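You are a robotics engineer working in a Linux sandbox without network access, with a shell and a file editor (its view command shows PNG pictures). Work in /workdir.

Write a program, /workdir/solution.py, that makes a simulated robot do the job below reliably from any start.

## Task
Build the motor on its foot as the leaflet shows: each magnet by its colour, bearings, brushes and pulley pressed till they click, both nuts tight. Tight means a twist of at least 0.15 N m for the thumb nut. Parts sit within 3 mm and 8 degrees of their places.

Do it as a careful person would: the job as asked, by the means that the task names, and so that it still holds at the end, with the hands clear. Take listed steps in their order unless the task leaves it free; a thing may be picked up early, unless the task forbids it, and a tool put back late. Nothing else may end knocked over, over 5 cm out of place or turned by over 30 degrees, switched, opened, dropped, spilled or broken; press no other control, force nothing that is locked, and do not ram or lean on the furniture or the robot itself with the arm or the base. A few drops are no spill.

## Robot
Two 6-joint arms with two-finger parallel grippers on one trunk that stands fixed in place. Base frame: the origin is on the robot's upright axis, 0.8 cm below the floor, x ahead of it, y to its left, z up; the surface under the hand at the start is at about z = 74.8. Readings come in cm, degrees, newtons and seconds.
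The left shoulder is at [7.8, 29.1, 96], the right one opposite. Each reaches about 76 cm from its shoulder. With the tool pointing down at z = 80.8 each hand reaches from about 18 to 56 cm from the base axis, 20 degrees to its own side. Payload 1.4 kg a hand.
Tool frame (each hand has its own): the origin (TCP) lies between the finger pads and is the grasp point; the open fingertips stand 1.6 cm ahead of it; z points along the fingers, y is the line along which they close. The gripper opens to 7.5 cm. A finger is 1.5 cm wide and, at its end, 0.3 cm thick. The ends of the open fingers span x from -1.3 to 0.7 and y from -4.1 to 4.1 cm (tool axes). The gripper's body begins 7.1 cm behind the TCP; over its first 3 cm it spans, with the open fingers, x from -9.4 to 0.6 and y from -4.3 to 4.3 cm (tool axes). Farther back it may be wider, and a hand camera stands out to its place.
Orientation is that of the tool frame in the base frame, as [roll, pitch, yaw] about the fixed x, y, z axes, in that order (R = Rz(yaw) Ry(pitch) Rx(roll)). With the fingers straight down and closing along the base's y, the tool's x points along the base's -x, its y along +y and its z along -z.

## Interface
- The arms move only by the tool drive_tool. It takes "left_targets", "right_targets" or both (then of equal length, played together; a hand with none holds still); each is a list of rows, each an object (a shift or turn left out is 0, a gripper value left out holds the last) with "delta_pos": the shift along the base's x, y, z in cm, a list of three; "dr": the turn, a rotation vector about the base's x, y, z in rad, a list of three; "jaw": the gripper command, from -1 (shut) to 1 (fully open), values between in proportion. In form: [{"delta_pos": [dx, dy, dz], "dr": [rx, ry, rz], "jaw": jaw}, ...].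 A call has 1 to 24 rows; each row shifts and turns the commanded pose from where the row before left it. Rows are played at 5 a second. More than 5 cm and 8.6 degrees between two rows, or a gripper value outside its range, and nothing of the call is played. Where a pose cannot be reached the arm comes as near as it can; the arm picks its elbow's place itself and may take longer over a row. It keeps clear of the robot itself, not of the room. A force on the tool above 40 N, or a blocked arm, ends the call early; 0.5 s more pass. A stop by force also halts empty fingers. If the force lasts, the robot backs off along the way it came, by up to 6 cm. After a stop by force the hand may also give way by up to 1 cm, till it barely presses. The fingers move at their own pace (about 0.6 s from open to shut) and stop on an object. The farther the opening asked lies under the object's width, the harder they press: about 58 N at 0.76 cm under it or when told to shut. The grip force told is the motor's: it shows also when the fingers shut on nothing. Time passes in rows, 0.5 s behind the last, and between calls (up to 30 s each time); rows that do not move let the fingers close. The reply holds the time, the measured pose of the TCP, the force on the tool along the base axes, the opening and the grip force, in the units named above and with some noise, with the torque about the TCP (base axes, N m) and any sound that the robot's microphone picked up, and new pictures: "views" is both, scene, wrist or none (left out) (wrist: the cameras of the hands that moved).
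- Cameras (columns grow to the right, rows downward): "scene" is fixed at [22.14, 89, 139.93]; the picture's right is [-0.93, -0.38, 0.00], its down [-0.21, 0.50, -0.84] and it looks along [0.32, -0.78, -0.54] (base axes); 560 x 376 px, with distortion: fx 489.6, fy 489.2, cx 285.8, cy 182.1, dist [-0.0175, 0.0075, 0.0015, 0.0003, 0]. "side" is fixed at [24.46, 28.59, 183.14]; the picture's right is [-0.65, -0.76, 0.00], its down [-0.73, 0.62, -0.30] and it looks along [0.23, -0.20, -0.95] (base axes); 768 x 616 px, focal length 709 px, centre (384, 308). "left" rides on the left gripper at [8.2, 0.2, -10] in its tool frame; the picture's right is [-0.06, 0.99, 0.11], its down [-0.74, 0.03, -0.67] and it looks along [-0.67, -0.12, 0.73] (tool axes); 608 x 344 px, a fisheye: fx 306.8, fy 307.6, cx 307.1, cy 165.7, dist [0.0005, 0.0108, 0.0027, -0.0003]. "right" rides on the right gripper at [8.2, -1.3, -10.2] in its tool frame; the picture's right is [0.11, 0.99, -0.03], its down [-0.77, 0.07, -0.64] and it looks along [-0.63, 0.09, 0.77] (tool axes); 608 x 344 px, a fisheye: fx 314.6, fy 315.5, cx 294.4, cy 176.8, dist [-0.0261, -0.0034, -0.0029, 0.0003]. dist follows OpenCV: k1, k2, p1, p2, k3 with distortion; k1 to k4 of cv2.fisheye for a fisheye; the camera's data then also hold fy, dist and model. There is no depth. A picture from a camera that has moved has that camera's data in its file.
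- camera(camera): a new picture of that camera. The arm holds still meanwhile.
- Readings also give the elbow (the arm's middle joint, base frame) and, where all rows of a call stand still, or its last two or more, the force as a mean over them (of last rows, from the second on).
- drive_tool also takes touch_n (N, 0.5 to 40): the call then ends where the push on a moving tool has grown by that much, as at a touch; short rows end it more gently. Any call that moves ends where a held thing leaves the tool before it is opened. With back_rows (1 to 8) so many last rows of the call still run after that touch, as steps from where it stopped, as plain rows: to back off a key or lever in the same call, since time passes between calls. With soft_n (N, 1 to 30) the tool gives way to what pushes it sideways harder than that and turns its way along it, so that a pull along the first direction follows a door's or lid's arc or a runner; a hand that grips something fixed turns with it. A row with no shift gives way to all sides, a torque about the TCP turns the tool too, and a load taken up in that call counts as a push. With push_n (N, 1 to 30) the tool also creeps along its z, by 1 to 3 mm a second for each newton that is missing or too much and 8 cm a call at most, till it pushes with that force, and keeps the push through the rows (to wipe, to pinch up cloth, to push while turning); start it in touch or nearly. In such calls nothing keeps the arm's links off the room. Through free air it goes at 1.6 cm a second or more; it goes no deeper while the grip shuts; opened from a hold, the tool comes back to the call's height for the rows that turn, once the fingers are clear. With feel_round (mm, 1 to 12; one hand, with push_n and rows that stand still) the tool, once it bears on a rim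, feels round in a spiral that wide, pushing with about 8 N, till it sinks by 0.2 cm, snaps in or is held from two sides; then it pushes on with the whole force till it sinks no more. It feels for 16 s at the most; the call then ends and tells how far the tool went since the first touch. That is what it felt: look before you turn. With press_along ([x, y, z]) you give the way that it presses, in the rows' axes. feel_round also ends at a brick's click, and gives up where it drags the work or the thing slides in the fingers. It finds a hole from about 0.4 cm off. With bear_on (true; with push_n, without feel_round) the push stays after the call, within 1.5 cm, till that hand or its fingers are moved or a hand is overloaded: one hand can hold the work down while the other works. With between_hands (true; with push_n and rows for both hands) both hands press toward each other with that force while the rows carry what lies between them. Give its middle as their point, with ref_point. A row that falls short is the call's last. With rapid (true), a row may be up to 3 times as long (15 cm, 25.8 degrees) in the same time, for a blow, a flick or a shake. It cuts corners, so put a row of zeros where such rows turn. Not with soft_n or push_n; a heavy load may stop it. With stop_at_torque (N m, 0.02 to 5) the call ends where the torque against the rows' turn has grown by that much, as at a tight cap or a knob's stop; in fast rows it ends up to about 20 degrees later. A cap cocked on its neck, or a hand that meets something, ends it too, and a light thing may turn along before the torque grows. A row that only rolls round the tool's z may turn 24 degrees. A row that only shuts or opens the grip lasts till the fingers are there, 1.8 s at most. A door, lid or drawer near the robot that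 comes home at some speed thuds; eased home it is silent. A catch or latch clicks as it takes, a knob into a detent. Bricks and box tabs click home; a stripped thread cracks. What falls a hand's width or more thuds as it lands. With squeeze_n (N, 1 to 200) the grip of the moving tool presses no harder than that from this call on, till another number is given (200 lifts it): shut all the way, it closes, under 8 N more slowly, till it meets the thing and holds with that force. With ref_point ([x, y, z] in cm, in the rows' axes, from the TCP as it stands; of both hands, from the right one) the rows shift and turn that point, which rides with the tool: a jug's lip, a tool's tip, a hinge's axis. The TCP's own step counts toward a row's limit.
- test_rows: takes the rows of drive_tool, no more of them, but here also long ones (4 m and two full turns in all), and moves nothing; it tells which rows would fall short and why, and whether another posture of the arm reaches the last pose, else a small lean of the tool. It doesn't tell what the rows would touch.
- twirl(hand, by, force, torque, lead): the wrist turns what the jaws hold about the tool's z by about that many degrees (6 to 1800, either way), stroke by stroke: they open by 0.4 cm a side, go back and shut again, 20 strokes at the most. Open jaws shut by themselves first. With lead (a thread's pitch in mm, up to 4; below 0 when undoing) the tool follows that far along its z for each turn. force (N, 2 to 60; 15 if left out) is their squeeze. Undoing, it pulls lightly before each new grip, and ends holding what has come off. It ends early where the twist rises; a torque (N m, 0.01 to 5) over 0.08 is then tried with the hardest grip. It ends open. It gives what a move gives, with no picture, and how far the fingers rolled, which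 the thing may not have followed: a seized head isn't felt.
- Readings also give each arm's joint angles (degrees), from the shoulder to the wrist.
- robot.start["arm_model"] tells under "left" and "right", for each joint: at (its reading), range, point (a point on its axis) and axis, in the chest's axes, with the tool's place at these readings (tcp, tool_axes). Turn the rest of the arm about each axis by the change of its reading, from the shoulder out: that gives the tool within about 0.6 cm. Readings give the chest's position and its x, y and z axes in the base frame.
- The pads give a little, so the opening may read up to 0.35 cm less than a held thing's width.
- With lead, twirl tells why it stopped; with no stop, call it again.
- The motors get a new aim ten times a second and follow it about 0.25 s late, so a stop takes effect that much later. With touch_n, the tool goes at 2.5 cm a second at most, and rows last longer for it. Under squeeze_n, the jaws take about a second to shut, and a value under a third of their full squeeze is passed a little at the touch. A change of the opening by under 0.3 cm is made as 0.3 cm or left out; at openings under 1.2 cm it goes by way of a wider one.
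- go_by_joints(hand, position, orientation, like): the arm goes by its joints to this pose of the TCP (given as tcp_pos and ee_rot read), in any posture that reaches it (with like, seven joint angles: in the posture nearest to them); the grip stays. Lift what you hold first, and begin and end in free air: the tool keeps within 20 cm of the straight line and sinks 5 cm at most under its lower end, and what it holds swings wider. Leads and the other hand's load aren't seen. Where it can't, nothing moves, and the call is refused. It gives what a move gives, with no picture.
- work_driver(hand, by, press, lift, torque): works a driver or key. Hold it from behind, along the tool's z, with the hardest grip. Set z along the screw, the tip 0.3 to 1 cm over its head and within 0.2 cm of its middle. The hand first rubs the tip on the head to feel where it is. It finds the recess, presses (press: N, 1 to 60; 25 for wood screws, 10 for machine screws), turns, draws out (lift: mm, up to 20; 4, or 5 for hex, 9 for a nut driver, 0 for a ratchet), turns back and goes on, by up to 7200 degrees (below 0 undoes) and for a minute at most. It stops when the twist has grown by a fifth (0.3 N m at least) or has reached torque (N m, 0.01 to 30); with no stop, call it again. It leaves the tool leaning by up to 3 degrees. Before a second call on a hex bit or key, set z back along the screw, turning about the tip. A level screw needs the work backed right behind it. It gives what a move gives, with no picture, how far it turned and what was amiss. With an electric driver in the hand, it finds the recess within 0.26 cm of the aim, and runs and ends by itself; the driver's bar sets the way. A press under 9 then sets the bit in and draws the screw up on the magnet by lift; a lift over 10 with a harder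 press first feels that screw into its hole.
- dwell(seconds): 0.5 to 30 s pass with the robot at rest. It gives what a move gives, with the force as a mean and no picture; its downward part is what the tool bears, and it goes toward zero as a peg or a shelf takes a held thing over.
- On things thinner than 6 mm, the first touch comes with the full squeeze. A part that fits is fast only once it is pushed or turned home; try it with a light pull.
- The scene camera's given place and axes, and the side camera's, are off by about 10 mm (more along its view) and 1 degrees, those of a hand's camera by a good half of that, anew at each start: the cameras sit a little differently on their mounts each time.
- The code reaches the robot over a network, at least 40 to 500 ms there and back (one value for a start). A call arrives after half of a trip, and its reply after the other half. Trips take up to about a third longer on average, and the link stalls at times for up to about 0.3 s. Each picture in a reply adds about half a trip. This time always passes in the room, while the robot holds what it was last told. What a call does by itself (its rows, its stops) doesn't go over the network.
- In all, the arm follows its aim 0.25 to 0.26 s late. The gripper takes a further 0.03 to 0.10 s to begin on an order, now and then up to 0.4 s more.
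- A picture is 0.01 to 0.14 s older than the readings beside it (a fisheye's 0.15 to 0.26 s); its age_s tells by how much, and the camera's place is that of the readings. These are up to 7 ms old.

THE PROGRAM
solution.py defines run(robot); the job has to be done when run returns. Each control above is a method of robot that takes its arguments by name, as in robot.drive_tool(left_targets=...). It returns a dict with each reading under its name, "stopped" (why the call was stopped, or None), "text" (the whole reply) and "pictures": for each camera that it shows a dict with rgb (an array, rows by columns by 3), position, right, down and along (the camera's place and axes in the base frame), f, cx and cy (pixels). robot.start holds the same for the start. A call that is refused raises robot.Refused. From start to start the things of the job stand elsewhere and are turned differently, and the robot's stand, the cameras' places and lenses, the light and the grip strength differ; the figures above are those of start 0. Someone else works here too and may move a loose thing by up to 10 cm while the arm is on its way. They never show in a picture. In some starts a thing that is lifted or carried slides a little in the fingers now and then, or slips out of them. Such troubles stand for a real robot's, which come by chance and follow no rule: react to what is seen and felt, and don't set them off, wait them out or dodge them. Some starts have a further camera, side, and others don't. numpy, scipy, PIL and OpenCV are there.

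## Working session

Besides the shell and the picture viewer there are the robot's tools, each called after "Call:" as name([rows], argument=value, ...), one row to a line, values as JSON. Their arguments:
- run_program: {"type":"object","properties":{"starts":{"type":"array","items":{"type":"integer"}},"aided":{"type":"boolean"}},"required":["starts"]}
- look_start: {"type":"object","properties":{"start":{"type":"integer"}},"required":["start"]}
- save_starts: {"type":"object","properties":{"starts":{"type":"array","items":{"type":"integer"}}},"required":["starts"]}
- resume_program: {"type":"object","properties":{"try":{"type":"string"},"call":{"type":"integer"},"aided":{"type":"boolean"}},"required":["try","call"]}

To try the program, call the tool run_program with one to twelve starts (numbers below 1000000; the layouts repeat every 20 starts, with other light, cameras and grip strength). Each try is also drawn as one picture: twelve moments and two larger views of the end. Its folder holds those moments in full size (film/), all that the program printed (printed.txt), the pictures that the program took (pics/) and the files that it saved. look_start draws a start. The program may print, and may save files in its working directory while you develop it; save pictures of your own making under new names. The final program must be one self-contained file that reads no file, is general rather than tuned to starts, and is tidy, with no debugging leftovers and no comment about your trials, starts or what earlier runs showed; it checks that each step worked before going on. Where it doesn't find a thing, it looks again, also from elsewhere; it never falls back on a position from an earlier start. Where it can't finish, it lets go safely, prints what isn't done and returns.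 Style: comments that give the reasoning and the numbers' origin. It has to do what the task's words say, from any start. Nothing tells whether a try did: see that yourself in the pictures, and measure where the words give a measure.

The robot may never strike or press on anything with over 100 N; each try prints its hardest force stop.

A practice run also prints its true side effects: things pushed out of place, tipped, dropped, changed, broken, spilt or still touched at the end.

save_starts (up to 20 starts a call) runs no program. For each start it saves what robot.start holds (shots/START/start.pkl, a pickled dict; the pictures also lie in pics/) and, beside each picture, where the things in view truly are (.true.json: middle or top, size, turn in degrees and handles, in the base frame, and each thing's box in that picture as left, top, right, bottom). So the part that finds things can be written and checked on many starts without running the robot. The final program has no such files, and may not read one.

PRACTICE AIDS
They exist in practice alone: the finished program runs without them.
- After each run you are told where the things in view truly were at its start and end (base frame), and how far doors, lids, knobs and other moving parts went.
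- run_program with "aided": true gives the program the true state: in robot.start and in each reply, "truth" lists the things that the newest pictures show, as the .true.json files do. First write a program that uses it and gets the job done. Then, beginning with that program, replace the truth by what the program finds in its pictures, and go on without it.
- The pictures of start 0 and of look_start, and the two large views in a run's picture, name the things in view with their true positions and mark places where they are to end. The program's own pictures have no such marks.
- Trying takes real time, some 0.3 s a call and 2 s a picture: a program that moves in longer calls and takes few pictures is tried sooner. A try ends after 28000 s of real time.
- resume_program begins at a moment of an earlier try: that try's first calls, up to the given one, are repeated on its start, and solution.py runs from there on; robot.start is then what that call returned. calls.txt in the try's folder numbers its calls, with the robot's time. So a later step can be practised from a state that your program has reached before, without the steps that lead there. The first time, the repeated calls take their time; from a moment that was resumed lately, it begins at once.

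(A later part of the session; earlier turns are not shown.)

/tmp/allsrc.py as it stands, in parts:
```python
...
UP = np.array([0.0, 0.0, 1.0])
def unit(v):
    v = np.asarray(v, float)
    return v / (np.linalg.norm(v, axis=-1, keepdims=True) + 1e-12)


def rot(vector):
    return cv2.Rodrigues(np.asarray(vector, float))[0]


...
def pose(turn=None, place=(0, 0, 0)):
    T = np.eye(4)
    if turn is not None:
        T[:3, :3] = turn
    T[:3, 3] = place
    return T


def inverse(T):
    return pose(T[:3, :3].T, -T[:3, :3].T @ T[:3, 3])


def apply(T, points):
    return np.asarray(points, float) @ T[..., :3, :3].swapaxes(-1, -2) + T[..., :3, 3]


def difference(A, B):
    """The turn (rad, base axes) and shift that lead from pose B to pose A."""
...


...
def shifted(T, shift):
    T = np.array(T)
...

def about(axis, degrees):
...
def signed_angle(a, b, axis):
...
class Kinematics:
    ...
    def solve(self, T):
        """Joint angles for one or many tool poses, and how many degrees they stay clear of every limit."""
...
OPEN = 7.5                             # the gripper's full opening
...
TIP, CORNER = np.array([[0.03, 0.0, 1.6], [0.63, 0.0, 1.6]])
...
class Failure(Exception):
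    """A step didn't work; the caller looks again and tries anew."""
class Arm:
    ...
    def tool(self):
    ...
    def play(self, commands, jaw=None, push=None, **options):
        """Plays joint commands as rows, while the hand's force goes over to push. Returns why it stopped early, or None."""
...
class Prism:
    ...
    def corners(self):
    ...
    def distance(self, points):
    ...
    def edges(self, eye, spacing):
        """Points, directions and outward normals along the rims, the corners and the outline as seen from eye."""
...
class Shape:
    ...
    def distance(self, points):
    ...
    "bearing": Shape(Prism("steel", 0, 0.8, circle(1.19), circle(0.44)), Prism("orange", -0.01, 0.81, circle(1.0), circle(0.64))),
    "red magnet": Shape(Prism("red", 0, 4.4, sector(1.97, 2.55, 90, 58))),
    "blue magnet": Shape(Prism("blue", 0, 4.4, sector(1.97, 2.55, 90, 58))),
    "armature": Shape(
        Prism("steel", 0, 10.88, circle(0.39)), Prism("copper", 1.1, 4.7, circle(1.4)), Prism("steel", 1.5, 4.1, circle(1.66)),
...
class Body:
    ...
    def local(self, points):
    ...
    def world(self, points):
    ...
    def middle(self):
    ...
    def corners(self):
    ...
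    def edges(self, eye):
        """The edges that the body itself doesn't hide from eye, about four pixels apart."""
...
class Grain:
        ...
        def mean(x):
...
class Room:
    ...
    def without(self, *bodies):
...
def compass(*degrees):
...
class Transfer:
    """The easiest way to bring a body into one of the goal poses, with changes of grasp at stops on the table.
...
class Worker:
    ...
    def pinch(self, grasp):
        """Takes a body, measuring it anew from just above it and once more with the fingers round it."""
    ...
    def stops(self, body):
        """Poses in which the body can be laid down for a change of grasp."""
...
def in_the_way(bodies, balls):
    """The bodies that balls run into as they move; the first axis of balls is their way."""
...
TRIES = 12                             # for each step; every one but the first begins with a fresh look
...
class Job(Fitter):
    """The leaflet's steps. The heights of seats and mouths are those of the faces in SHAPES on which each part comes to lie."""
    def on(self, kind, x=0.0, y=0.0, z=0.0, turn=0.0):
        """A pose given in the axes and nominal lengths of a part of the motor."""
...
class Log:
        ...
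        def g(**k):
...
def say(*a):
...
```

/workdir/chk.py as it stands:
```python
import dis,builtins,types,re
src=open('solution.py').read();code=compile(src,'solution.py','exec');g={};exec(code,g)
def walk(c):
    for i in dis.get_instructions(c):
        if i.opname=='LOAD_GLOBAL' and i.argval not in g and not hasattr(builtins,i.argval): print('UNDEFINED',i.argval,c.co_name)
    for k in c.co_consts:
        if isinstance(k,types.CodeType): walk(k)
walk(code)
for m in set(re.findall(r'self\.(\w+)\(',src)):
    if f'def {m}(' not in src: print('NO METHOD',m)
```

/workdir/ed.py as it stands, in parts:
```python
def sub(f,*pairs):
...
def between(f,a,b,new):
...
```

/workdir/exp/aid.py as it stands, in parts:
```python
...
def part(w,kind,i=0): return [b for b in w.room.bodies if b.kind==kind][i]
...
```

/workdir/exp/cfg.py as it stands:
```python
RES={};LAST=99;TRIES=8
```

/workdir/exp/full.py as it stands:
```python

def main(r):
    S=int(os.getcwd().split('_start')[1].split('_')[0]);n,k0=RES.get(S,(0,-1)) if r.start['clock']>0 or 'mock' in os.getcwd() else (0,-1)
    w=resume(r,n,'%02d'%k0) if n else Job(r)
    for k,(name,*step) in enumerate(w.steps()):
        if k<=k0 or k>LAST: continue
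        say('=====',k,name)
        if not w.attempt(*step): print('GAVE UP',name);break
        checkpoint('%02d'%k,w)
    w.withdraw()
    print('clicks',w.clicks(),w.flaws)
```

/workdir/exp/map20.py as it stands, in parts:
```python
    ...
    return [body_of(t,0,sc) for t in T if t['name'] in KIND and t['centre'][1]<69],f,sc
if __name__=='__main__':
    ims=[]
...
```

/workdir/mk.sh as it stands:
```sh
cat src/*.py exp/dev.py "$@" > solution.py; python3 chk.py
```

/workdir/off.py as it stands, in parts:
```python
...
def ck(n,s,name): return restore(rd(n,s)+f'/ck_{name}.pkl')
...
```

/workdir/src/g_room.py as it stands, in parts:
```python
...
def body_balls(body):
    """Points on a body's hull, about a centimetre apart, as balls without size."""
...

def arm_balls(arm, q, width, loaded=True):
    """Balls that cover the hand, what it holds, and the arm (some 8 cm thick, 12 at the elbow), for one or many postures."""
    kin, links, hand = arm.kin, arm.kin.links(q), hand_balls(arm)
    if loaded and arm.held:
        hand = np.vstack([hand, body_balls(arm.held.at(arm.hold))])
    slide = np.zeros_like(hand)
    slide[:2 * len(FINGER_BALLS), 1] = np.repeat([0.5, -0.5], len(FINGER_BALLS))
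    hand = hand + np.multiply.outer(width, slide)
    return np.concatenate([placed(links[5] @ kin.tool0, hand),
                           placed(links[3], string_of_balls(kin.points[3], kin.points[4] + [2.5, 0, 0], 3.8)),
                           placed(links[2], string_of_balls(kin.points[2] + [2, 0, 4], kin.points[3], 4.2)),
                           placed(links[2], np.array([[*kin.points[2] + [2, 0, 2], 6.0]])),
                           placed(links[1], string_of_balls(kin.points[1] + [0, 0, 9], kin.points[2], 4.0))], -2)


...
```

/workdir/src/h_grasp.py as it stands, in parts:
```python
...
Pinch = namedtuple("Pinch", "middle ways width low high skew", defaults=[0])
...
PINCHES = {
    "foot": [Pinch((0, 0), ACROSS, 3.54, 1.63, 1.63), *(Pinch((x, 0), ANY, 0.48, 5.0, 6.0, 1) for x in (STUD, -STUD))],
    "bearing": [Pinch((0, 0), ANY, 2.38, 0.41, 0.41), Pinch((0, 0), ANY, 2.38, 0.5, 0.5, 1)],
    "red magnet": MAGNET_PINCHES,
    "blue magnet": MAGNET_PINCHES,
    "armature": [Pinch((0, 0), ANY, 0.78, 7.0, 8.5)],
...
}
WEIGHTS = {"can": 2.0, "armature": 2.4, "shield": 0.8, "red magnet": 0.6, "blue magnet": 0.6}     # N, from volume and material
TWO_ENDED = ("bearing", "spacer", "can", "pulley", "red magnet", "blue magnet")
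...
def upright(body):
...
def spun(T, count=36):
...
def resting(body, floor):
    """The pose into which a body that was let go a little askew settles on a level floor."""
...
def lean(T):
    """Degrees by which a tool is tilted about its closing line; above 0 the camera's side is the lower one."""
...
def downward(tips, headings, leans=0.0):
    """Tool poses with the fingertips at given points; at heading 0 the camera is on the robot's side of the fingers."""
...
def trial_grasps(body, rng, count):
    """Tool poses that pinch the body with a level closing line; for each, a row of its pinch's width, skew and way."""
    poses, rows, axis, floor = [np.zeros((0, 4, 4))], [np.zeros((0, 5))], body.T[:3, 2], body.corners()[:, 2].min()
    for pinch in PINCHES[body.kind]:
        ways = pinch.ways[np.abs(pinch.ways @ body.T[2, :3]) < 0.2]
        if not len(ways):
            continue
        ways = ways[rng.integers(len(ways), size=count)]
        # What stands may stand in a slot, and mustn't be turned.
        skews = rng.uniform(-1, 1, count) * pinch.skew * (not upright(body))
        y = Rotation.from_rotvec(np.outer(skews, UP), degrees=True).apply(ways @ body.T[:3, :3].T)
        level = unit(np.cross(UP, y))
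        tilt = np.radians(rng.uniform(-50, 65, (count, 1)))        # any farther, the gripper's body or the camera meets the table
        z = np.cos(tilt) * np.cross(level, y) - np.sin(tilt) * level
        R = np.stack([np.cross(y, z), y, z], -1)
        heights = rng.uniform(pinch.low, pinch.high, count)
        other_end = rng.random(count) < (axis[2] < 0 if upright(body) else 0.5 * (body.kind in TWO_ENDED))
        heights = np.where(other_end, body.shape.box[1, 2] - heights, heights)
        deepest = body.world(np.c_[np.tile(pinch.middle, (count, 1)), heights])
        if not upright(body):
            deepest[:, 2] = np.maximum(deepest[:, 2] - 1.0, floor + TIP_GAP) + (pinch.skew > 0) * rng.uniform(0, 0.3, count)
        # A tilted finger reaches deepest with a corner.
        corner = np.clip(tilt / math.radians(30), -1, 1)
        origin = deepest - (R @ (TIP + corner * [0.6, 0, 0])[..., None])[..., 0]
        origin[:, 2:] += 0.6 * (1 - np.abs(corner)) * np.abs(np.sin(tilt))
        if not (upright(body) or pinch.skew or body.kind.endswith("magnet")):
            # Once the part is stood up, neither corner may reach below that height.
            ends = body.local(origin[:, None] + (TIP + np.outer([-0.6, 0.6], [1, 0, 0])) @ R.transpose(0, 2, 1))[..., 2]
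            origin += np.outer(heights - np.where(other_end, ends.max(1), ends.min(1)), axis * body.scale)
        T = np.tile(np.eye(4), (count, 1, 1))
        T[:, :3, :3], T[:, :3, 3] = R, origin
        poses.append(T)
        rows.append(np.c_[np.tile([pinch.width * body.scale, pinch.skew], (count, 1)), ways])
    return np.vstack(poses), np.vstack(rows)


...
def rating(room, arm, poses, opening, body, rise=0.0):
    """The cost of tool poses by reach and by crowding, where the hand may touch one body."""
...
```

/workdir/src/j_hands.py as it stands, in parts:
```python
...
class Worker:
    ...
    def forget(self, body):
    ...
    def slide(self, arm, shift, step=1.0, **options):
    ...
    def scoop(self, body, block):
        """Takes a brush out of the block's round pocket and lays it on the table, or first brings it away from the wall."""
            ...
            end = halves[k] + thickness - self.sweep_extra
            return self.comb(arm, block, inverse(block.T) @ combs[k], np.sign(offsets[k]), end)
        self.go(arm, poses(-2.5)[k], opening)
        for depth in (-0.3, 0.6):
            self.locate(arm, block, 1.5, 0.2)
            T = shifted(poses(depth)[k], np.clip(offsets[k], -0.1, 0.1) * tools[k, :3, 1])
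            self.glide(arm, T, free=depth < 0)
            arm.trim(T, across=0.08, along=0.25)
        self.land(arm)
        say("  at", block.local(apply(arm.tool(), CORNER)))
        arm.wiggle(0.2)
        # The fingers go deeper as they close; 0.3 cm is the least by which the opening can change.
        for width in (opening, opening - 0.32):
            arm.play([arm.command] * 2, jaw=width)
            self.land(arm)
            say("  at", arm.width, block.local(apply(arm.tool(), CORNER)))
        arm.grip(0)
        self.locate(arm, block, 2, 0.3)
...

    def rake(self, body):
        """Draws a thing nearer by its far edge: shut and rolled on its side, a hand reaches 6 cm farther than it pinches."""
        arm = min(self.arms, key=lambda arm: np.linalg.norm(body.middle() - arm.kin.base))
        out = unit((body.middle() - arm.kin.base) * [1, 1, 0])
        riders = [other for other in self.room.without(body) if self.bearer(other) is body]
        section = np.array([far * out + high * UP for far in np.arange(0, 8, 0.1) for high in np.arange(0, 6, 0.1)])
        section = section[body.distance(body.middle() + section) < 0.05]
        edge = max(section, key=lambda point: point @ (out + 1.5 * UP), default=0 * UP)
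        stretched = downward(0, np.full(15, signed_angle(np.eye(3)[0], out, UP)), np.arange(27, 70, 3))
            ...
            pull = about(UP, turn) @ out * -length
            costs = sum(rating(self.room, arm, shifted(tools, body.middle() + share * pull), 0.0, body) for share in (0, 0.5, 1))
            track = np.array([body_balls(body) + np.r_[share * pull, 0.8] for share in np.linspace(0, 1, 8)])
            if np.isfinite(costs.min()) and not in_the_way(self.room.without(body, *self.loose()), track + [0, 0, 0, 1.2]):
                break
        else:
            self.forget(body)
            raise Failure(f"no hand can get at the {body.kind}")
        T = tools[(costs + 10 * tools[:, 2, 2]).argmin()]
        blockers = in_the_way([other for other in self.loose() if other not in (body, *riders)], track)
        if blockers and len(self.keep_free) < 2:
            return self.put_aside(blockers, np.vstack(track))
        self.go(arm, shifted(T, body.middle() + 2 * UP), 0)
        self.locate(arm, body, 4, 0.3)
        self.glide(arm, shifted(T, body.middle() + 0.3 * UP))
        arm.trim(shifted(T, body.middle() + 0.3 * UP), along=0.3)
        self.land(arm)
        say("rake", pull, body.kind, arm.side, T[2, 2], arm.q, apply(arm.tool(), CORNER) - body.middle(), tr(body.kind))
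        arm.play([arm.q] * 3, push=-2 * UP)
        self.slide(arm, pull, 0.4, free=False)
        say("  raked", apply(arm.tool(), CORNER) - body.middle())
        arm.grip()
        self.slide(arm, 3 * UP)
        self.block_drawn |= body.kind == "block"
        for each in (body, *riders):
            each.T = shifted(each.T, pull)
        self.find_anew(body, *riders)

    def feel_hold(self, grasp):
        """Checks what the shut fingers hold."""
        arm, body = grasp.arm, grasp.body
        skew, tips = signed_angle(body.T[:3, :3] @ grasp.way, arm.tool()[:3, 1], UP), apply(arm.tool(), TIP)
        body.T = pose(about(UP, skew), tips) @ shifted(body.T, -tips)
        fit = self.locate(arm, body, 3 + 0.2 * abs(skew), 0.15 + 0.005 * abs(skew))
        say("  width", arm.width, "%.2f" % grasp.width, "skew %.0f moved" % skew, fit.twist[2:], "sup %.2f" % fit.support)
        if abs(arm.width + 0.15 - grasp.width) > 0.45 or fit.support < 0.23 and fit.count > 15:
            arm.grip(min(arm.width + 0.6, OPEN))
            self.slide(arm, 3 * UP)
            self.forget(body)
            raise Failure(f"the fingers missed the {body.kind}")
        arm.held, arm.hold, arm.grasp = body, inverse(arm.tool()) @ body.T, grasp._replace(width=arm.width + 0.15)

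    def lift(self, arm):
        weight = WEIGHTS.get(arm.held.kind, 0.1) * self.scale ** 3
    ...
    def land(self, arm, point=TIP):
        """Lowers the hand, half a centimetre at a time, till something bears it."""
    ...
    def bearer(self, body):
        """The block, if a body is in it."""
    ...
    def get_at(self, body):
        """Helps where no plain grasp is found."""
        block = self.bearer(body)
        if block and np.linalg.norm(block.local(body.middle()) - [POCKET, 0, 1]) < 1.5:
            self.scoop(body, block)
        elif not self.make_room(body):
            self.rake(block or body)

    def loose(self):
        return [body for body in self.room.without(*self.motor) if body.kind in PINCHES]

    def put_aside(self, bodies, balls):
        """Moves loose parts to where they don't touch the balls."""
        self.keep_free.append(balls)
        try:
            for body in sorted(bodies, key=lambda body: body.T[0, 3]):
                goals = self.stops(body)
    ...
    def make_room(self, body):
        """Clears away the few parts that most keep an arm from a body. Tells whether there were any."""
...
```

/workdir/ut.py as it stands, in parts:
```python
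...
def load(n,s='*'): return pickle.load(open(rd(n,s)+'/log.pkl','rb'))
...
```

View /tmp/v.png

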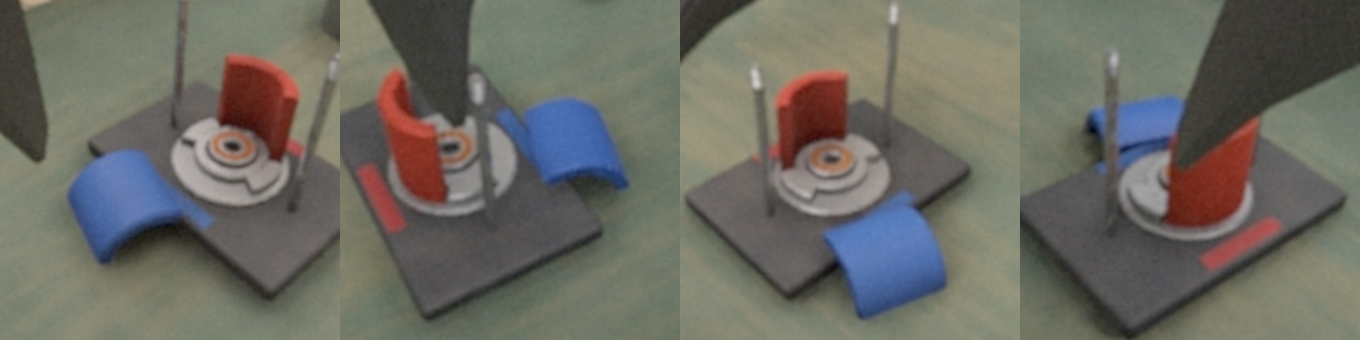

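```bash
cd /workdir && sed -n '/^class Prism/,/^class Shape/p' src/d_shapes.py | grep -v '^$' | head -62; sed -n '/^class Body/,/def edges/p' src/d_shapes.py | grep -v '^$' | head -50; sed -n '/def borne/,$p' src/i_find.py | head -30
```

```text
class Prism:
    """An outline with holes, drawn out along z from low to high."""
    CELL, RIM = 0.04, 2.0              # its table of distances is finer than the parts' play, and reaches this far beyond it
    def __init__(self, colour, low, high, outline, *holes):
        self.colour, self.low, self.high = colour, low, high
        self.loops = [outline] + [hole[::-1] for hole in holes]
        self.box = np.array([[*outline.min(0), low], [*outline.max(0), high]])
        self.field = None
    def corners(self):
        return np.vstack([np.c_[self.loops[0], np.full(len(self.loops[0]), z)] for z in (self.low, self.high)])
    def flat_distance(self, xy):
        origin = self.box[0, :2] - self.RIM
        if self.field is None:
            size = ((self.box[1, :2] + self.RIM - origin) / self.CELL).astype(int) + 2
            cells = (np.stack(np.meshgrid(*map(np.arange, size)), -1) * self.CELL + origin).astype(np.float32)
            nearest, inside = np.full(cells.shape[:2], np.inf), np.zeros(cells.shape[:2], bool)
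            for loop in self.loops:
                for a, b in zip(loop, np.roll(loop, -1, 0)):
                    x, y, d = cells[..., 0] - a[0], cells[..., 1] - a[1], b - a
                    t = np.clip((x * d[0] + y * d[1]) / (d @ d), 0, 1)
                    nearest = np.minimum(nearest, (x - t * d[0]) ** 2 + (y - t * d[1]) ** 2)
                    inside ^= ((cells[..., 1] < a[1]) != (cells[..., 1] < b[1])) & ((x * d[1] < y * d[0]) == (d[1] > 0))
            self.field = (np.sqrt(nearest) * np.where(inside, -1, 1)).astype(np.float32)
        within = np.clip(xy, origin, self.box[1, :2] + self.RIM)
        d, beyond = sample(self.field, (within - origin) / self.CELL), np.linalg.norm(xy - within, axis=-1)
        return np.where(beyond > 0, np.hypot(d, beyond), d)
    def distance(self, points):
        flat = self.flat_distance(points[..., :2])
        tall = np.maximum(self.low - points[..., 2], points[..., 2] - self.high)
        return np.where((flat > 0) & (tall > 0), np.hypot(flat, tall), np.maximum(flat, tall))
    def entry(self, origins, rays, shrink=0.0):
        """How far each ray runs before it is inside; infinite if it misses."""
        with np.errstate(divide="ignore", invalid="ignore"):
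            a, b = (self.box[0] + shrink - origins) / rays, (self.box[1] - shrink - origins) / rays
        first, last = np.maximum(np.minimum(a, b).max(-1), 0), np.maximum(a, b).min(-1)
        out, through = np.full(len(rays), np.inf), np.flatnonzero(first < last)
        if len(through) and self.high - self.low > 2 * shrink:
            first, last = first[through, None], last[through, None]
            t = first + (last - first) * np.linspace(0, 1, int(min((last - first).max() / 0.08, 60)) + 2)
            xy = np.broadcast_to(origins, rays.shape)[through, None, :2] + t[..., None] * rays[through, None, :2]
            out[through] = np.where(self.flat_distance(xy) < -shrink, t, np.inf).min(1)
        return out
    def edges(self, eye, spacing):
        """Points, directions and outward normals along the rims, the corners and the outline as seen from eye."""
        out = []
        for loop in self.loops:
            sides = np.roll(loop, -1, 0) - loop
            lengths, ahead = np.linalg.norm(sides, axis=1), unit(sides)
            normals, ends = ahead[:, ::-1] * [1, -1], np.cumsum(lengths)
            count = max(int(ends[-1] / spacing), 8)
            along = (np.arange(count) + 0.5) * ends[-1] / count
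            k = np.searchsorted(ends, along)
            xy, zero = loop[k] + ahead[k] * (along - ends[k] + lengths[k])[:, None], np.zeros(count)
            for z, face in ((self.low, -1), (self.high, 1)):
                out.append(np.c_[xy, zero + z, ahead[k], zero, normals[k], zero + face])
            facing = ((eye[:2] - loop) * normals).sum(1) > 0
            corner = (facing != np.roll(facing, 1)) | (facing & ((normals * np.roll(normals, 1, 0)).sum(1) < 0.7))
            count = int((self.high - self.low) / spacing)
            for k in np.flatnonzero(corner) if count else ():
                row = np.tile([*loop[k], 0, 0, 0, 1, *unit(normals[k] + normals[k - 1]), 0], (count, 1))
                row[:, 2] = self.low + (np.arange(count) + 0.5) * (self.high - self.low) / count
                out.append(row)
class Body:
    """A thing in the room: a shape, its size against the nominal one, and its pose."""
    def __init__(self, kind, T, scale):
        self.kind, self.shape, self.T, self.scale = kind, SHAPES[kind], T, scale
        self.tried = False             # a part whose ends look alike is known end from end once it has been tried in its seat
    def at(self, T):
        return Body(self.kind, T, self.scale)
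    def local(self, points):
        return (points - self.T[:3, 3]) @ self.T[:3, :3] / self.scale
    def world(self, points):
        return apply(self.T, np.asarray(points) * self.scale)
    def middle(self):
        return self.world(self.shape.middle)
    def corners(self):
        return self.world(self.shape.corners)
    def covers(self, points):
        """Which points lie within the body's length and width."""
        return (np.abs(self.local(points)[..., :2]) < self.shape.box[1, :2]).all(-1)
    def distance(self, points, exact_within=3.0):
        p = self.local(points)
        d = np.linalg.norm(np.maximum(np.maximum(self.shape.box[0] - p, p - self.shape.box[1]), 0), axis=-1)
        near = d < exact_within
        if near.any():
            d[near] = self.shape.distance(p[near])
        return d * self.scale
    def entries(self, origins, rays, shrink=0.0):
        origins, rays = self.local(origins), rays @ self.T[:3, :3]
        out = np.full((len(self.shape.prisms), len(rays)), np.inf)
        near = np.linalg.norm(np.cross(self.shape.middle - origins, rays), axis=-1) < self.shape.radius
        if near.any():
            origins = np.broadcast_to(origins, rays.shape)[near]
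            out[:, near] = [p.entry(origins, rays[near], shrink) for p in self.shape.prisms]
        return out * self.scale
    def edges(self, eye):
    def borne(self, body):
        """Whether the body touches anything, as well as 6 mm of error can tell."""
        rims = body.edges(body.middle() - 30 * UP)[0]
        return min(rims[:, 2].min() - self.table.z, *(other.distance(rims).min() for other in self.known)) < 0.6

    def fits_in(self, body):
        """Whether the body keeps out of the known ones. A brush fills its slot, so more is allowed for the block."""
        inner = 0.8 * body.corners() + 0.2 * body.middle()
        return all(other.distance(inner).min() > (-0.45 if other.kind == "block" else -0.15)
                   and np.linalg.norm(other.middle() - body.middle()) > 1.2 for other in self.known)

    def search(self, kind, scale, count):
        """Likely parts of a kind, as pairs of rating and body. Without a scale, their size is measured too."""
        # In some light a part's colour is off; once most parts are known, whatever else isn't table is worth a try too.
        more = 4 * self.effort * (len(self.known) > 12 and self.near is None)
        places, found = self.places(kind, CHANNEL[KIT[kind][0]], count + 4 + more), []
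        for place in self.places(kind, -1, more) + [self.near] * (self.near is not None):
            if all(np.linalg.norm(place - other) > 1 for other in places):
                places.append(place)
        for block in (body for body in self.known if body.kind == "block" and body.T[2, 2] > 0 and kind == "brush"):
            hollows = block.world([[POCKET, 0, 0.6], *([x, 0, 0.8] for x in SLOTS)])
            places = [*hollows, *(place for place in places if np.linalg.norm((hollows - place)[:, :2], axis=1).min() > 1.5)]
        for place in places:
            guesses = list(self.guesses(kind, scale or 1.0, place))
            least = max(0.7 * max(share for share, _, _ in guesses), 0.2)
            rated = [(self.confirm(body, which, not scale), body) for share, body, which in guesses if share > least]
            found += sorted((pair for pair in rated if self.fits_in(pair[1])), key=lambda pair: pair[0])[-1:]
            if sum(merit > 0.55 for merit, _ in found) >= count:
                break
        return found
```

```bash
cd /workdir && export OMP_NUM_THREADS=1 && cat > settle.py <<'E'
from off import *
def pts(b,sp=.5):
    return b.world(np.vstack([p.edges(np.array([30,20,5.]),sp)[:,:3] for p in b.shape.prisms]+[np.c_[p.loops[0][::3],np.full(len(p.loops[0][::3]),z)] for p in b.shape.prisms for z in np.arange(p.low+.4,p.high,.4 if np.ptp(p.box[:,0])<1 else 1.2)]))
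def settle(w,b,rng):
    """overdamped drop with a little friction"""
    own=b.local(pts(b,.7));com=own.mean(0);M=np.vstack([pts(m,.6) for m in w.motor]);r=b.shape.radius*.6
    E=np.eye(3)*.03
    def field(p): return np.min([p[...,2]-w.table.z]+[m.distance(p,.3) for m in w.motor],0)
    from scipy.optimize import nnls
    hist=[]
    for it in range(500):
        c=b.world(com);P=b.world(own);d=field(P);k=d<.15;P,d=P[k],d[k]
        N=unit(np.stack([field(P+e)-field(P-e) for e in E],-1)+1e-9) if len(P) else np.zeros((0,3))
        d2=b.distance(M,.3);k=d2<.15;Q,d2=M[k],d2[k]
        N2=-unit(np.stack([b.distance(Q+e)-b.distance(Q-e) for e in E],-1)+1e-9) if len(Q) else np.zeros((0,3))
        P,N,d=np.vstack([P,Q]),np.vstack([N,N2]),np.r_[d,d2]
        x=np.r_[0,0,0,0,0,-.12]
        if len(P):
            J=np.c_[np.cross(P-c,N)/r,N];h=np.minimum(-d,.03)-J@x
            u,_=nnls(np.vstack([J.T,h[None]]),np.r_[np.zeros(6),1],maxiter=3000);res=np.vstack([J.T,h[None]])@u-np.r_[np.zeros(6),1]
            if abs(res[6])<1e-9: break
            x=x-res[:6]/res[6]
            if np.linalg.norm(x)>.3: break
        b.T=pose(rot(x[:3]/r),c+x[3:])@shifted(b.T,-c);hist.append(np.linalg.norm(x))
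        if len(hist)>12 and max(hist[-12:])<.022: break
    return b
if __name__=='__main__':
    rng=np.random.default_rng(int(sys.argv[1]));out=[]
    for s in (44,45,48,71,75,76,80,81)[int(sys.argv[1])::2]:
        for kind,c in (('red magnet',2),('blue magnet',3),('armature',4),('can',6),('shield',7),('fan',14)):
            w=ck(37,s,'%02d'%c);b=part(w,kind)
            for k in range(4):
                f=w.motor[0].T[:3,3];b.T=pose(about(UP,rng.uniform(0,360))@rot(rng.normal(0,.5,3)))
                b.T=shifted(b.T,f+compass(rng.uniform(0,360))[0]*rng.uniform(1,7.5)+20*UP-b.middle())
                settle(w,b,rng);out.append((s,c,kind,b.T.copy()))
    pickle.dump(out,open('/tmp/settled%s.pkl'%sys.argv[1],'wb'))
E
time (python3 settle.py 0 & python3 settle.py 1; wait) 2>&1 | tail
cat > t_.py <<'E'
from off import *
for s,c,kind,T in pickle.load(open('/tmp/settled%s.pkl'%sys.argv[1],'rb')):
    w=ck(37,s,'%02d'%c);b=part(w,kind);b.T=T
    try: p=Transfer(w.room,w.arms,b,w.stops(b),[],any_lean,0.0,w.rng);r='ok'
    except Failure: r='NO'
    print(r,s,kind,w.motor[0].local(b.middle()).round(1),'up',b.T[2,:3].round(2),'low %.1f'%(b.corners()[:,2].min()-w.table.z),'near %.1f'%min(o.distance(b.corners()).min() for o in w.room.without(b,*w.motor)),flush=True)
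E
time (python3 t_.py 0 >/tmp/o0 & python3 t_.py 1 > /tmp/o1; wait) 2>&1 | tail -5; cat /tmp/o0 /tmp/o1 | awk '{print $3,$1}' | sort | uniq -c | tr '\n' ';'; echo; grep -h NO /tmp/o0 /tmp/o1 | sort -k3,3 | sed 's/  */ /g' | head -50
```

```text
     32 armature ok;      6 blue NO;     26 blue ok;     32 can ok;      2 fan NO;     30 fan ok;      5 red NO;     27 red ok;      4 shield NO;     28 shield ok;
NO 44 blue magnet [-0.5 5.9 1.2] up [ 0.31 0.95 -0. ] low 0.0 near 10.4
NO 44 blue magnet [-4.2 -2.4 2.8] up [-0.5 0.86 -0.07] low 1.2 near 8.0
NO 45 blue magnet [-4. -6.8 0.7] up [ 0.09 -1. -0. ] low -0.0 near -0.2
NO 76 blue magnet [-2.8 6.5 0.9] up [-0.43 -0.9 -0. ] low -0.0 near 2.2
NO 80 blue magnet [ 2.1 -2.8 3.3] up [-0.04 0.49 0.87] low 1.0 near 16.1
NO 81 blue magnet [ 7.7 -2. 1.2] up [0.31 0.95 0. ] low 0.0 near 10.1
NO 44 fan [-6.1 2.9 3.6] up [-0.53 -0.79 0.32] low 1.2 near 23.9
NO 48 fan [-7.7 1.3 2.5] up [-0.82 0.52 0.24] low -0.0 near 19.2
NO 44 red magnet [ 3.5 -6.8 0.8] up [-0.14 -0.99 0. ] low 0.0 near 1.7
NO 44 red magnet [-1.4 -4.5 1.4] up [0.36 0.93 0.05] low -0.0 near 5.0
NO 45 red magnet [0.2 5.8 1.3] up [-0.37 0.93 0. ] low -0.0 near 9.3
NO 71 red magnet [-7.6 0.9 1.3] up [-0.36 0.93 -0. ] low -0.0 near 2.4
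NO 71 red magnet [-8.1 0.8 0.8] up [ 0.2 -0.98 -0. ] low -0.0 near 3.3
NO 48 shield [4.6 0.6 9.4] up [0.22 0.92 0.33] low 6.5 near 24.6
NO 71 shield [-1.3 -0.5 10.1] up [-0.27 -0.96 0.09] low 7.4 near 10.2
NO 71 shield [-2.1 -4.1 3.8] up [ 0.7 -0.6 0.39] low -0.0 near 10.5
NO 75 shield [ 4.7 -0.9 4.1] up [-0.14 0.99 0.01] low 1.2 near 12.9
real	1m29.268s
user	2m54.662s
sys	0m0.711s

real	1m11.063s
user	2m11.211s
sys	0m8.187s
```

```bash
cd /workdir && export OMP_NUM_THREADS=1 && python3 - <<'E'
from ed import *
sub('src/d_shapes.py',
'''once it has been tried in its seat
''','''once it has been tried in its seat
        self.cornered = False          # it has fallen to where no clean grasp gets at it
''')
sub('src/h_grasp.py',
'''    """Tool poses that pinch the body with a level closing line; for each, a row of its pinch's width, skew and way."""
''','''    """Tool poses that pinch the body with a level closing line; for each, a row of its pinch's width, skew and way.

    A cornered body is also taken on a slant, shallowly and off its middle, which is good enough to lay it down elsewhere.
    """
''',
'''np.abs(pinch.ways @ body.T[2, :3]) < 0.2]''','''np.abs(pinch.ways @ body.T[2, :3]) < (0.6 if body.cornered else 0.2)]''',
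'''        if not upright(body):
            deepest[:, 2] =''','''        if body.cornered:
            # The pads are 1.2 cm wide at their ends, so they still cover the pinch's middle.
            deepest += level * rng.uniform(-0.5, 0.5, (count, 1)) - UP * rng.uniform(0, 0.9, (count, 1))
        elif not upright(body):
            deepest[:, 2] =''',
'''        if not (upright(body) or pinch.skew or body.kind.endswith("magnet")):''',
'''        if not (upright(body) or pinch.skew or body.cornered or body.kind.endswith("magnet")):''',
'''np.tile([pinch.width * body.scale, pinch.skew], (count, 1))''','''np.tile([pinch.width * body.scale, max(pinch.skew, body.cornered)], (count, 1))''')
E
cat > t_.py <<'E'
from off import *
no=[l.startswith('NO') for l in open('/tmp/o'+sys.argv[1])]
for (s,c,kind,T),n in zip(pickle.load(open('/tmp/settled%s.pkl'%sys.argv[1],'rb')),no):
    if not n: continue
    w=ck(37,s,'%02d'%c);b=part(w,kind);b.T=T;b.cornered=True
    try: p=Transfer(w.room,w.arms,b,w.stops(b),[],any_lean,0.0,w.rng);X=b.T@inverse(p.grasp.hold);r='ok n%d cost %.1f lean %.0f ytilt %.2f tip %s'%(np.isfinite(p.costs[0]+p.carrying)[p.tested[0]].sum(),p.onward[0],lean(X),X[2,1],b.local(apply(X,TIP)).round(1))
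    except Failure: r='NO'
    print(s,kind[:4],w.motor[0].local(b.middle()).round(1),b.T[2,:3].round(1),r,flush=True)
E
echo "Body.cornered=False" >> exp/aid.py
(python3 t_.py 0 >/tmp/p0 & python3 t_.py 1 > /tmp/p1; wait) 2>&1 | tail -5; cat /tmp/p0 /tmp/p1 | sort -k2,2 | sed 's/  */ /g'
```

```text
44 blue [-0.5 5.9 1.2] [ 0.3 0.9 -0. ] ok n169 cost 3.9 lean -6 ytilt -0.00 tip [-0.3 2.4 2.2]
44 blue [-4.2 -2.4 2.8] [-0.5 0.9 -0.1] NO
45 blue [-4. -6.8 0.7] [ 0.1 -1. -0. ] ok n217 cost 3.7 lean 15 ytilt -0.09 tip [0. 1.3 1.6]
76 blue [-2.8 6.5 0.9] [-0.4 -0.9 -0. ] ok n32 cost 4.4 lean 5 ytilt 0.43 tip [0. 1.4 1.4]
80 blue [ 2.1 -2.8 3.3] [-0. 0.5 0.9] NO
81 blue [ 7.7 -2. 1.2] [0.3 1. 0. ] ok n48 cost 4.8 lean 13 ytilt 0.00 tip [-0.2 2.4 2.2]
44 fan [-6.1 2.9 3.6] [-0.5 -0.8 0.3] ok n115 cost 4.9 lean -34 ytilt 0.18 tip [-0.2 -0.2 0.7]
48 fan [-7.7 1.3 2.5] [-0.8 0.5 0.2] NO
44 red [ 3.5 -6.8 0.8] [-0.1 -1. 0. ] ok n355 cost 3.6 lean -3 ytilt 0.14 tip [0. 1.4 1.7]
44 red [-1.4 -4.5 1.4] [0.4 0.9 0. ] ok n327 cost 3.7 lean -5 ytilt 0.05 tip [-0.2 2.3 2.2]
45 red [0.2 5.8 1.3] [-0.4 0.9 0. ] ok n171 cost 4.0 lean 1 ytilt -0.00 tip [0.3 2.4 2.2]
71 red [-7.6 0.9 1.3] [-0.4 0.9 -0. ] NO
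71 red [-8.1 0.8 0.8] [ 0.2 -1. -0. ] ok n32 cost 4.7 lean -12 ytilt -0.20 tip [-0. 1.3 4. ]
48 shie [4.6 0.6 9.4] [0.2 0.9 0.3] ok n26 cost 5.1 lean 20 ytilt 0.58 tip [ 0.1 -0.3 1.7]
71 shie [-1.3 -0.5 10.1] [-0.3 -1. 0.1] NO
71 shie [-2.1 -4.1 3.8] [ 0.7 -0.6 0.4] ok n4 cost 6.5 lean 25 ytilt 0.40 tip [-0.2 0.1 1.7]
75 shie [ 4.7 -0.9 4.1] [-0.1 1. 0. ] NO
```

```bash
cd /workdir && export OMP_NUM_THREADS=1 && grep -n -A4 "^def in_the_way" src/*.py | cut -c1-200; sed -n '/    def edges(self, eye):/,/^$/p' src/d_shapes.py; python3 - <<'E'
from ed import *
sub('src/h_grasp.py',
'''WEIGHTS = {''','''# Where nothing else fits, a cornered part is taken by its wall.
MAGNET_WALL = [Pinch(2.26 * compass(turn)[0, :2], compass(turn, turn + 180), 0.65, 3.6, 3.9) for turn in (55, 90, 125)]
WALLS = {"red magnet": MAGNET_WALL, "blue magnet": MAGNET_WALL,
         "shield": [Pinch(2.3 * way[:2], np.array([UP, -UP]), 0.85, 0.64, 0.64) for way in compass(*range(0, 360, 45))]}
WEIGHTS = {''',
'''    for pinch in PINCHES[body.kind]:''','''    for pinch in PINCHES[body.kind] + WALLS.get(body.kind, []) * body.cornered:''')
between('src/j_hands.py','    def rake(self, body):','''        T = tools[(costs + 10 * tools[:, 2, 2]).argmin()]''',
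'''    def rakings(self, body):
        """Ways to rake a thing past what is fixed: the arm, the side on which it is hooked, turns of the tool, and the pull."""
        arm = min(self.arms, key=lambda arm: np.linalg.norm(body.middle() - arm.kin.base))
        out, fixed = unit((body.middle() - arm.kin.base) * [1, 1, 0]), self.room.without(body, *self.loose())
        # Shut and rolled on its side, a hand reaches 6 cm farther than it pinches.
        stretched = downward(0, np.full(15, signed_angle(np.eye(3)[0], out, UP)), np.arange(27, 70, 3))
        tools = np.vstack([spun(T) for T in stretched])
        # The block has to stay within 5 cm of its place; and within 50 cm of a shoulder, reach isn't what is lacking.
        lengths = [3.0] * (not self.block_drawn) if body.kind == "block" else [7.5, 5.0, 3.0]
        for length, turn in itertools.product(lengths if (body.middle() - arm.kin.base) @ out > 50 else [], (0, 25, -25)):
            pull = about(UP, turn) @ out * -length
            if not in_the_way(fixed, track(body, pull, 2.0)):
                yield arm, out, tools[tools[:, 2, 0] < 0], pull
        # A cornered part goes away from the motor, in a direction in which it doesn't run into what it leans on.
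        tools = downward(0, *(a.ravel() for a in np.meshgrid(np.arange(-180, 180, 10), np.arange(-30, 46, 15))))
        away = unit((body.middle() - self.motor[0].middle()) * [1, 1, 0])
        rims = body.edges(body.middle() - 30 * UP)[0] + 0.3 * UP
        for turn in sorted(self.rng.uniform(-110, 110, 14 * body.cornered), key=abs):
            pull = about(UP, turn) @ away * 4
            gaps = np.min([other.distance(rims + np.linspace(0, pull, 17)[:, None]).min(1) for other in fixed], 0)
            if gaps.min() > min(gaps[0], 0.1) - 0.05:
                yield from ((either, -unit(pull), tools, pull) for either in (arm, arm.other))

    def rake(self, body):
        """Hooks the shut fingers behind a thing's edge, and draws it to where a hand can get at it."""
        riders = [other for other in self.room.without(body) if self.bearer(other) is body]
        for arm, out, tools, pull in self.rakings(body):
            section = np.array([far * out + high * UP for far in np.arange(0, 8, 0.1) for high in np.arange(0, 6, 0.1)])
            section = section[body.distance(body.middle() + section) < 0.05]
            edge = max(section, key=lambda point: point @ (out + 1.5 * UP * (not body.cornered)), default=0 * UP)
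            tools = shifted(tools, edge + 0.6 * out - apply(tools, CORNER))
            costs = sum(rating(self.room, arm, shifted(tools, body.middle() + share * pull), 0.0, body) for share in (0, 0.5, 1))
            if np.isfinite(costs.min()):
                break
        else:
            self.forget(body)
            raise Failure(f"no hand can get at the {body.kind}")
''')
sub('src/j_hands.py',
'''if other not in (body, *riders)], track)
        if blockers and len(self.keep_free) < 2:
            return self.put_aside(blockers, np.vstack(track))''','''if other not in (body, *riders)], track(body, pull, 0.8))
        if blockers and len(self.keep_free) < 2 and not body.cornered:
            return self.put_aside(blockers, np.vstack(track(body, pull, 0.8)))''',
'''        self.block_drawn |= body.kind == "block"
''','''        self.block_drawn |= body.kind == "block"
        body.cornered = False
''',
'''        arm.held, arm.hold, arm.grasp = body, inverse(arm.tool()) @ body.T, grasp._replace(width=arm.width + 0.15)
''','''        arm.held, arm.hold, arm.grasp = body, inverse(arm.tool()) @ body.T, grasp._replace(width=arm.width + 0.15)
        body.cornered = False
''',
'''            self.scoop(body, block)
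        elif not self.make_room(body):
            self.rake(block or body)
''','''            self.scoop(body, block)
        elif self.has_fallen(body) and not body.cornered:
            body.cornered = True
        elif not self.make_room(body):
            self.rake(body if body.cornered else block or body)

    def has_fallen(self, body):
        """Whether a part that was lost has turned up on something, askew by more than 7 degrees, or close beside the foot."""
        askew = np.linalg.norm(difference(resting(body, self.table.z), body.T) * [4, 4, 4, 0, 0, 1]) > 0.5
        beside = self.motor[0].distance(body.corners()).min() < 1.5
        return body.kind in self.last_seen and (askew or beside) and not (body.kind == "brush" and self.bearer(body))
''')
sub('src/g_room.py','''def arm_balls(''','''def track(body, shift, margin):
    """Balls that cover the way along which a body is shifted."""
    return np.array([body_balls(body) + np.r_[share * shift, margin] for share in np.linspace(0, 1, 8)])


def arm_balls(''')
E
grep -n "track" src/*.py | cut -c1-140
cat > t_.py <<'E'
from off import *
no=[l.startswith('NO') for l in open('/tmp/o'+sys.argv[1])]
class Stop(Exception): pass
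def go(arm,T,*a): raise Stop('rake %s lean %.0f corner %s'%(arm.side,lean(T),w.motor[0].local(apply(T,CORNER)-2*UP).round(1)))
for (s,c,kind,T),n in zip(pickle.load(open('/tmp/settled%s.pkl'%sys.argv[1],'rb')),no):
    if not n: continue
    w=ck(37,s,'%02d'%c);b=part(w,kind);b.T=T;w.last_seen[kind]=0;f=w.has_fallen(b);b.cornered=True;w.go=go
    try: p=Transfer(w.room,w.arms,b,w.stops(b),[],any_lean,0.0,w.rng);X=b.T@inverse(p.grasp.hold);r='ok w%.1f cost %.1f lean %.0f yt %.2f'%(p.grasp.width,p.onward[0],lean(X),X[2,1])
    except Failure: r='NO'
    try: w.rake(b)
    except (Stop,Failure) as e: r+=' | '+str(e)[:60]
    print(s,kind[:4],w.motor[0].local(b.middle()).round(1),int(f),r,flush=True)
E
(python3 t_.py 0 >/tmp/p0 & python3 t_.py 1 > /tmp/p1; wait) 2>&1 | tail -5; cat /tmp/p0 /tmp/p1 | sort -k2,2 | sed 's/  */ /g'
```

```text
src/l_drag.py:29:def in_the_way(bodies, balls):
src/l_drag.py-30-    """The bodies that balls run into as they move; the first axis of balls is their way."""
src/l_drag.py-31-    found = []
src/l_drag.py-32-    for body in bodies:
src/l_drag.py-33-        gaps = (body.distance(balls[..., :3], 9) - balls[..., 3]).min(1) - (1.5 if body.kind == "armature" else 0)
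    def edges(self, eye):
        """The edges that the body itself doesn't hide from eye, about four pixels apart."""
        local = self.local(eye)
        spacing = max(np.linalg.norm(local - self.shape.middle) / 75, 0.15)
        rows = np.vstack([p.edges(local, spacing) for p in self.shape.prisms])
        # A rim that goes on flush into a neighbouring prism is no edge.
        real = self.shape.distance(rows[:, :3] + rows[:, 6:] * [0.06, 0.06, -0.005]) > 0
        points = self.world(rows[real, :3])
        seen = np.isinf(self.entries(points, unit(eye - points), 0.025).min(0))
        return points[seen], rows[real][seen, 3:6] @ self.T[:3, :3].T

src/g_room.py:46:def track(body, shift, margin):
src/j_hands.py:328:            if not in_the_way(fixed, track(body, pull, 2.0)):
src/j_hands.py:355:        blockers = in_the_way([other for other in self.loose() if other not in (body, *riders)], track(body, pull, 0.8))
src/j_hands.py:357:            return self.put_aside(blockers, np.vstack(track(body, pull, 0.8)))
44 blue [-0.5 5.9 1.2] 1 ok w4.5 cost 4.1 lean -6 yt -0.00 | rake left lean 0 corner [0.5 3.2 1.5]
44 blue [-4.2 -2.4 2.8] 1 ok w4.5 cost 6.0 lean 59 yt -0.07 | rake left lean -30 corner [-2.7 0.4 3.5]
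45 blue [-4. -6.8 0.7] 1 ok w4.1 cost 3.7 lean 15 yt -0.09 | rake left lean 0 corner [-3.7 -6.2 0.7]
76 blue [-2.8 6.5 0.9] 1 ok w4.5 cost 5.0 lean 35 yt -0.43 | rake right lean -0 corner [-2.7 5.9 0.9]
80 blue [ 2.1 -2.8 3.3] 1 ok w0.6 cost 5.1 lean 23 yt 0.37 | rake left lean -15 corner [-1.1 -2.7 4.8]
81 blue [ 7.7 -2. 1.2] 1 ok w4.4 cost 4.8 lean 13 yt 0.00 | rake right lean 0 corner [ 4.5 -0.8 1.4]
44 fan [-6.1 2.9 3.6] 1 ok w5.1 cost 4.9 lean -34 yt 0.18 | rake left lean -15 corner [-3.5 2. 3.6]
48 fan [-7.7 1.3 2.5] 1 NO | rake right lean -15 corner [-5.8 1.3 2.5]
44 red [ 3.5 -6.8 0.8] 1 ok w4.4 cost 3.6 lean -3 yt 0.14 | rake right lean -0 corner [ 3.4 -6.2 0.8]
44 red [-1.4 -4.5 1.4] 1 ok w4.5 cost 3.7 lean -4 yt 0.05 | rake left lean -0 corner [-1.8 -1.6 1.8]
45 red [0.2 5.8 1.3] 1 ok w4.1 cost 4.1 lean 6 yt -0.00 | rake left lean 30 corner [0.1 2.8 1.5]
71 red [-7.6 0.9 1.3] 1 NO | rake left lean -15 corner [-5.1 -0.3 1.6]
71 red [-8.1 0.8 0.8] 1 ok w4.5 cost 4.7 lean -12 yt -0.20 | rake left lean -15 corner [-5.4 -0.4 1.6]
48 shie [4.6 0.6 9.4] 1 ok w0.9 cost 3.6 lean 20 yt -0.33 | rake right lean 0 corner [ 1.4 0.3 11.4]
71 shie [-1.3 -0.5 10.1] 1 ok w0.9 cost 4.1 lean 26 yt 0.09 | no hand can get at the shield
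71 shie [-2.1 -4.1 3.8] 1 NO | rake left lean -0 corner [ 0.7 -3.3 5.6]
75 shie [ 4.7 -0.9 4.1] 1 ok w0.9 cost 3.7 lean 4 yt -0.01 | rake right lean -15 corner [ 3.2 -0.6 5.5]
```

```bash
cd /workdir && export OMP_NUM_THREADS=1 && python3 - <<'E'
from ed import *
sub('src/j_hands.py',
'''for high in np.arange(0, 6, 0.1)])''','''for high in np.arange(-0.6, 6, 0.1)])''',
'''point @ (out + 1.5 * UP * (not body.cornered)), default=0 * UP)''','''point @ (out + UP * (0.7 if body.cornered else 1.5)), default=0 * UP)''',
'''            costs = sum(rating(self.room, arm, shifted(tools, body.middle() + share * pull), 0.0, body) for share in (0, 0.5, 1))
''','''            places = body.middle() + np.linspace(0, pull, 5)
            costs = 0.6 * sum(rating(self.room, arm, shifted(tools, place), 0.0, body) for place in places)
''',
'''        self.land(arm)
        say("rake", pull''','''        if body.cornered:
            self.slide(arm, -0.6 * UP, 0.3, free=False)            # any deeper, the fingers might catch on the motor
        else:
            self.land(arm)
            arm.play([arm.q] * 3, push=-2 * UP)
        say("rake", pull''',
'''        arm.play([arm.q] * 3, push=-2 * UP)
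        self.slide(arm, pull''','''        self.slide(arm, pull''',
'''            body.cornered = True
''','''            say("cornered", body.kind, self.motor[0].local(body.middle()), body.T[2, :3])
            body.cornered = True
''')
open('exp/drop2.py','w').write('''
_bring=Job.bring;_n={}
def bring(self,kind,*a,**k):
    out=_bring(self,kind,*a,**k);arm=out[0]
    S=int(os.getcwd().split('_start')[1].split('_')[0])
    want={'red magnet':2,'blue magnet':2,'armature':S%3==0,'can':S%3!=0}.get(kind,0)
    if _n.get(kind,0)<want:
        _n[kind]=_n.get(kind,0)+1;g=np.random.default_rng(S*10+sum(_n.values()))
        for _ in range(30):
            d=(self.motor[0].T[:3,3]+compass(g.uniform(0,360))[0]*g.uniform(3.5,6.5)-arm.held.middle())*[1,1,0]
            T=shifted(arm.tool(),d+UP*g.uniform(.5,5));q,m=arm.kin.solve(T)
            if m>5 and self.room.gaps(arm_balls(arm,q,arm.width+1.2),(arm.held,)).min()>.5: break
        else: return out
        self.go(arm,T);say('DROP',kind,self.motor[0].local(apply(arm.tool()@arm.hold,arm.held.shape.middle)));print('practice drop',kind)
        arm.play([arm.command]*2,jaw=min(arm.width+1.2,OPEN));arm.play([arm.command]*4,jaw=0)
        raise Failure('dropped')
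    return out
Job.bring=bring
LAST=7;TRIES=10
''')
E
cat mkall.sh; cat /tmp/cfg1.py; sh mk.sh exp/aid.py exp/full.py /tmp/cfg1.py; time sh mkall.sh 12 5 2>&1 | tail -12 | cut -c1-200
```

```text
# mock many starts
printf '%s\n' "$@" | xargs -P2 -I{} sh -c 'OMP_NUM_THREADS=1 N=2000 python3 mock.py {} > /tmp/m{}.txt 2>&1'
for s in "$@"; do echo "S$s: $(grep -E "${G:-drag |make room|CRASH|NOROUTE|OUTLOOK|Error|FAIL|GAVE}" /tmp/m$s.txt | sed 's/^#[0-9]* t[0-9]* //; s/ <.*//; s/  */ /g' | cut -c1-${C:-130} | uniq | head -${T:-8} | tr '\n' '|') $(tail -2 /tmp/m$s.txt | head -1 | cut -d' ' -f1)"; done
RES={};LAST=99;TRIES=1
S12: GAVE UP tightening the nuts|drag 5.5 [40.74 8.4 ] [35.5 0. ] -0 w 3.3 ['nut', 'fan'] 2s|make room blue magnet ['can']|FAILURE the nut doesn't come tight ['tighten_nuts', 'tn', 'turn_nut']| #2693
S5: GAVE UP tightening the nuts|drag 6.6 [45.61 -3.79] [35.5 0. ] 180 w 3.3 ['bearing', 'spacer', 'fan'] 4s|FAILURE the nut doesn't come tight ['tighten_nuts', 'tn', 'turn_nut']| #2541
real	3m21.264s
user	6m15.031s
sys	0m9.151s
```

```bash
cd /workdir && sh mk.sh exp/aid.py exp/full.py exp/cfg.py exp/drop2.py && tail -3 solution.py
```

```text
    return out
Job.bring=bring
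LAST=7;TRIES=10
```

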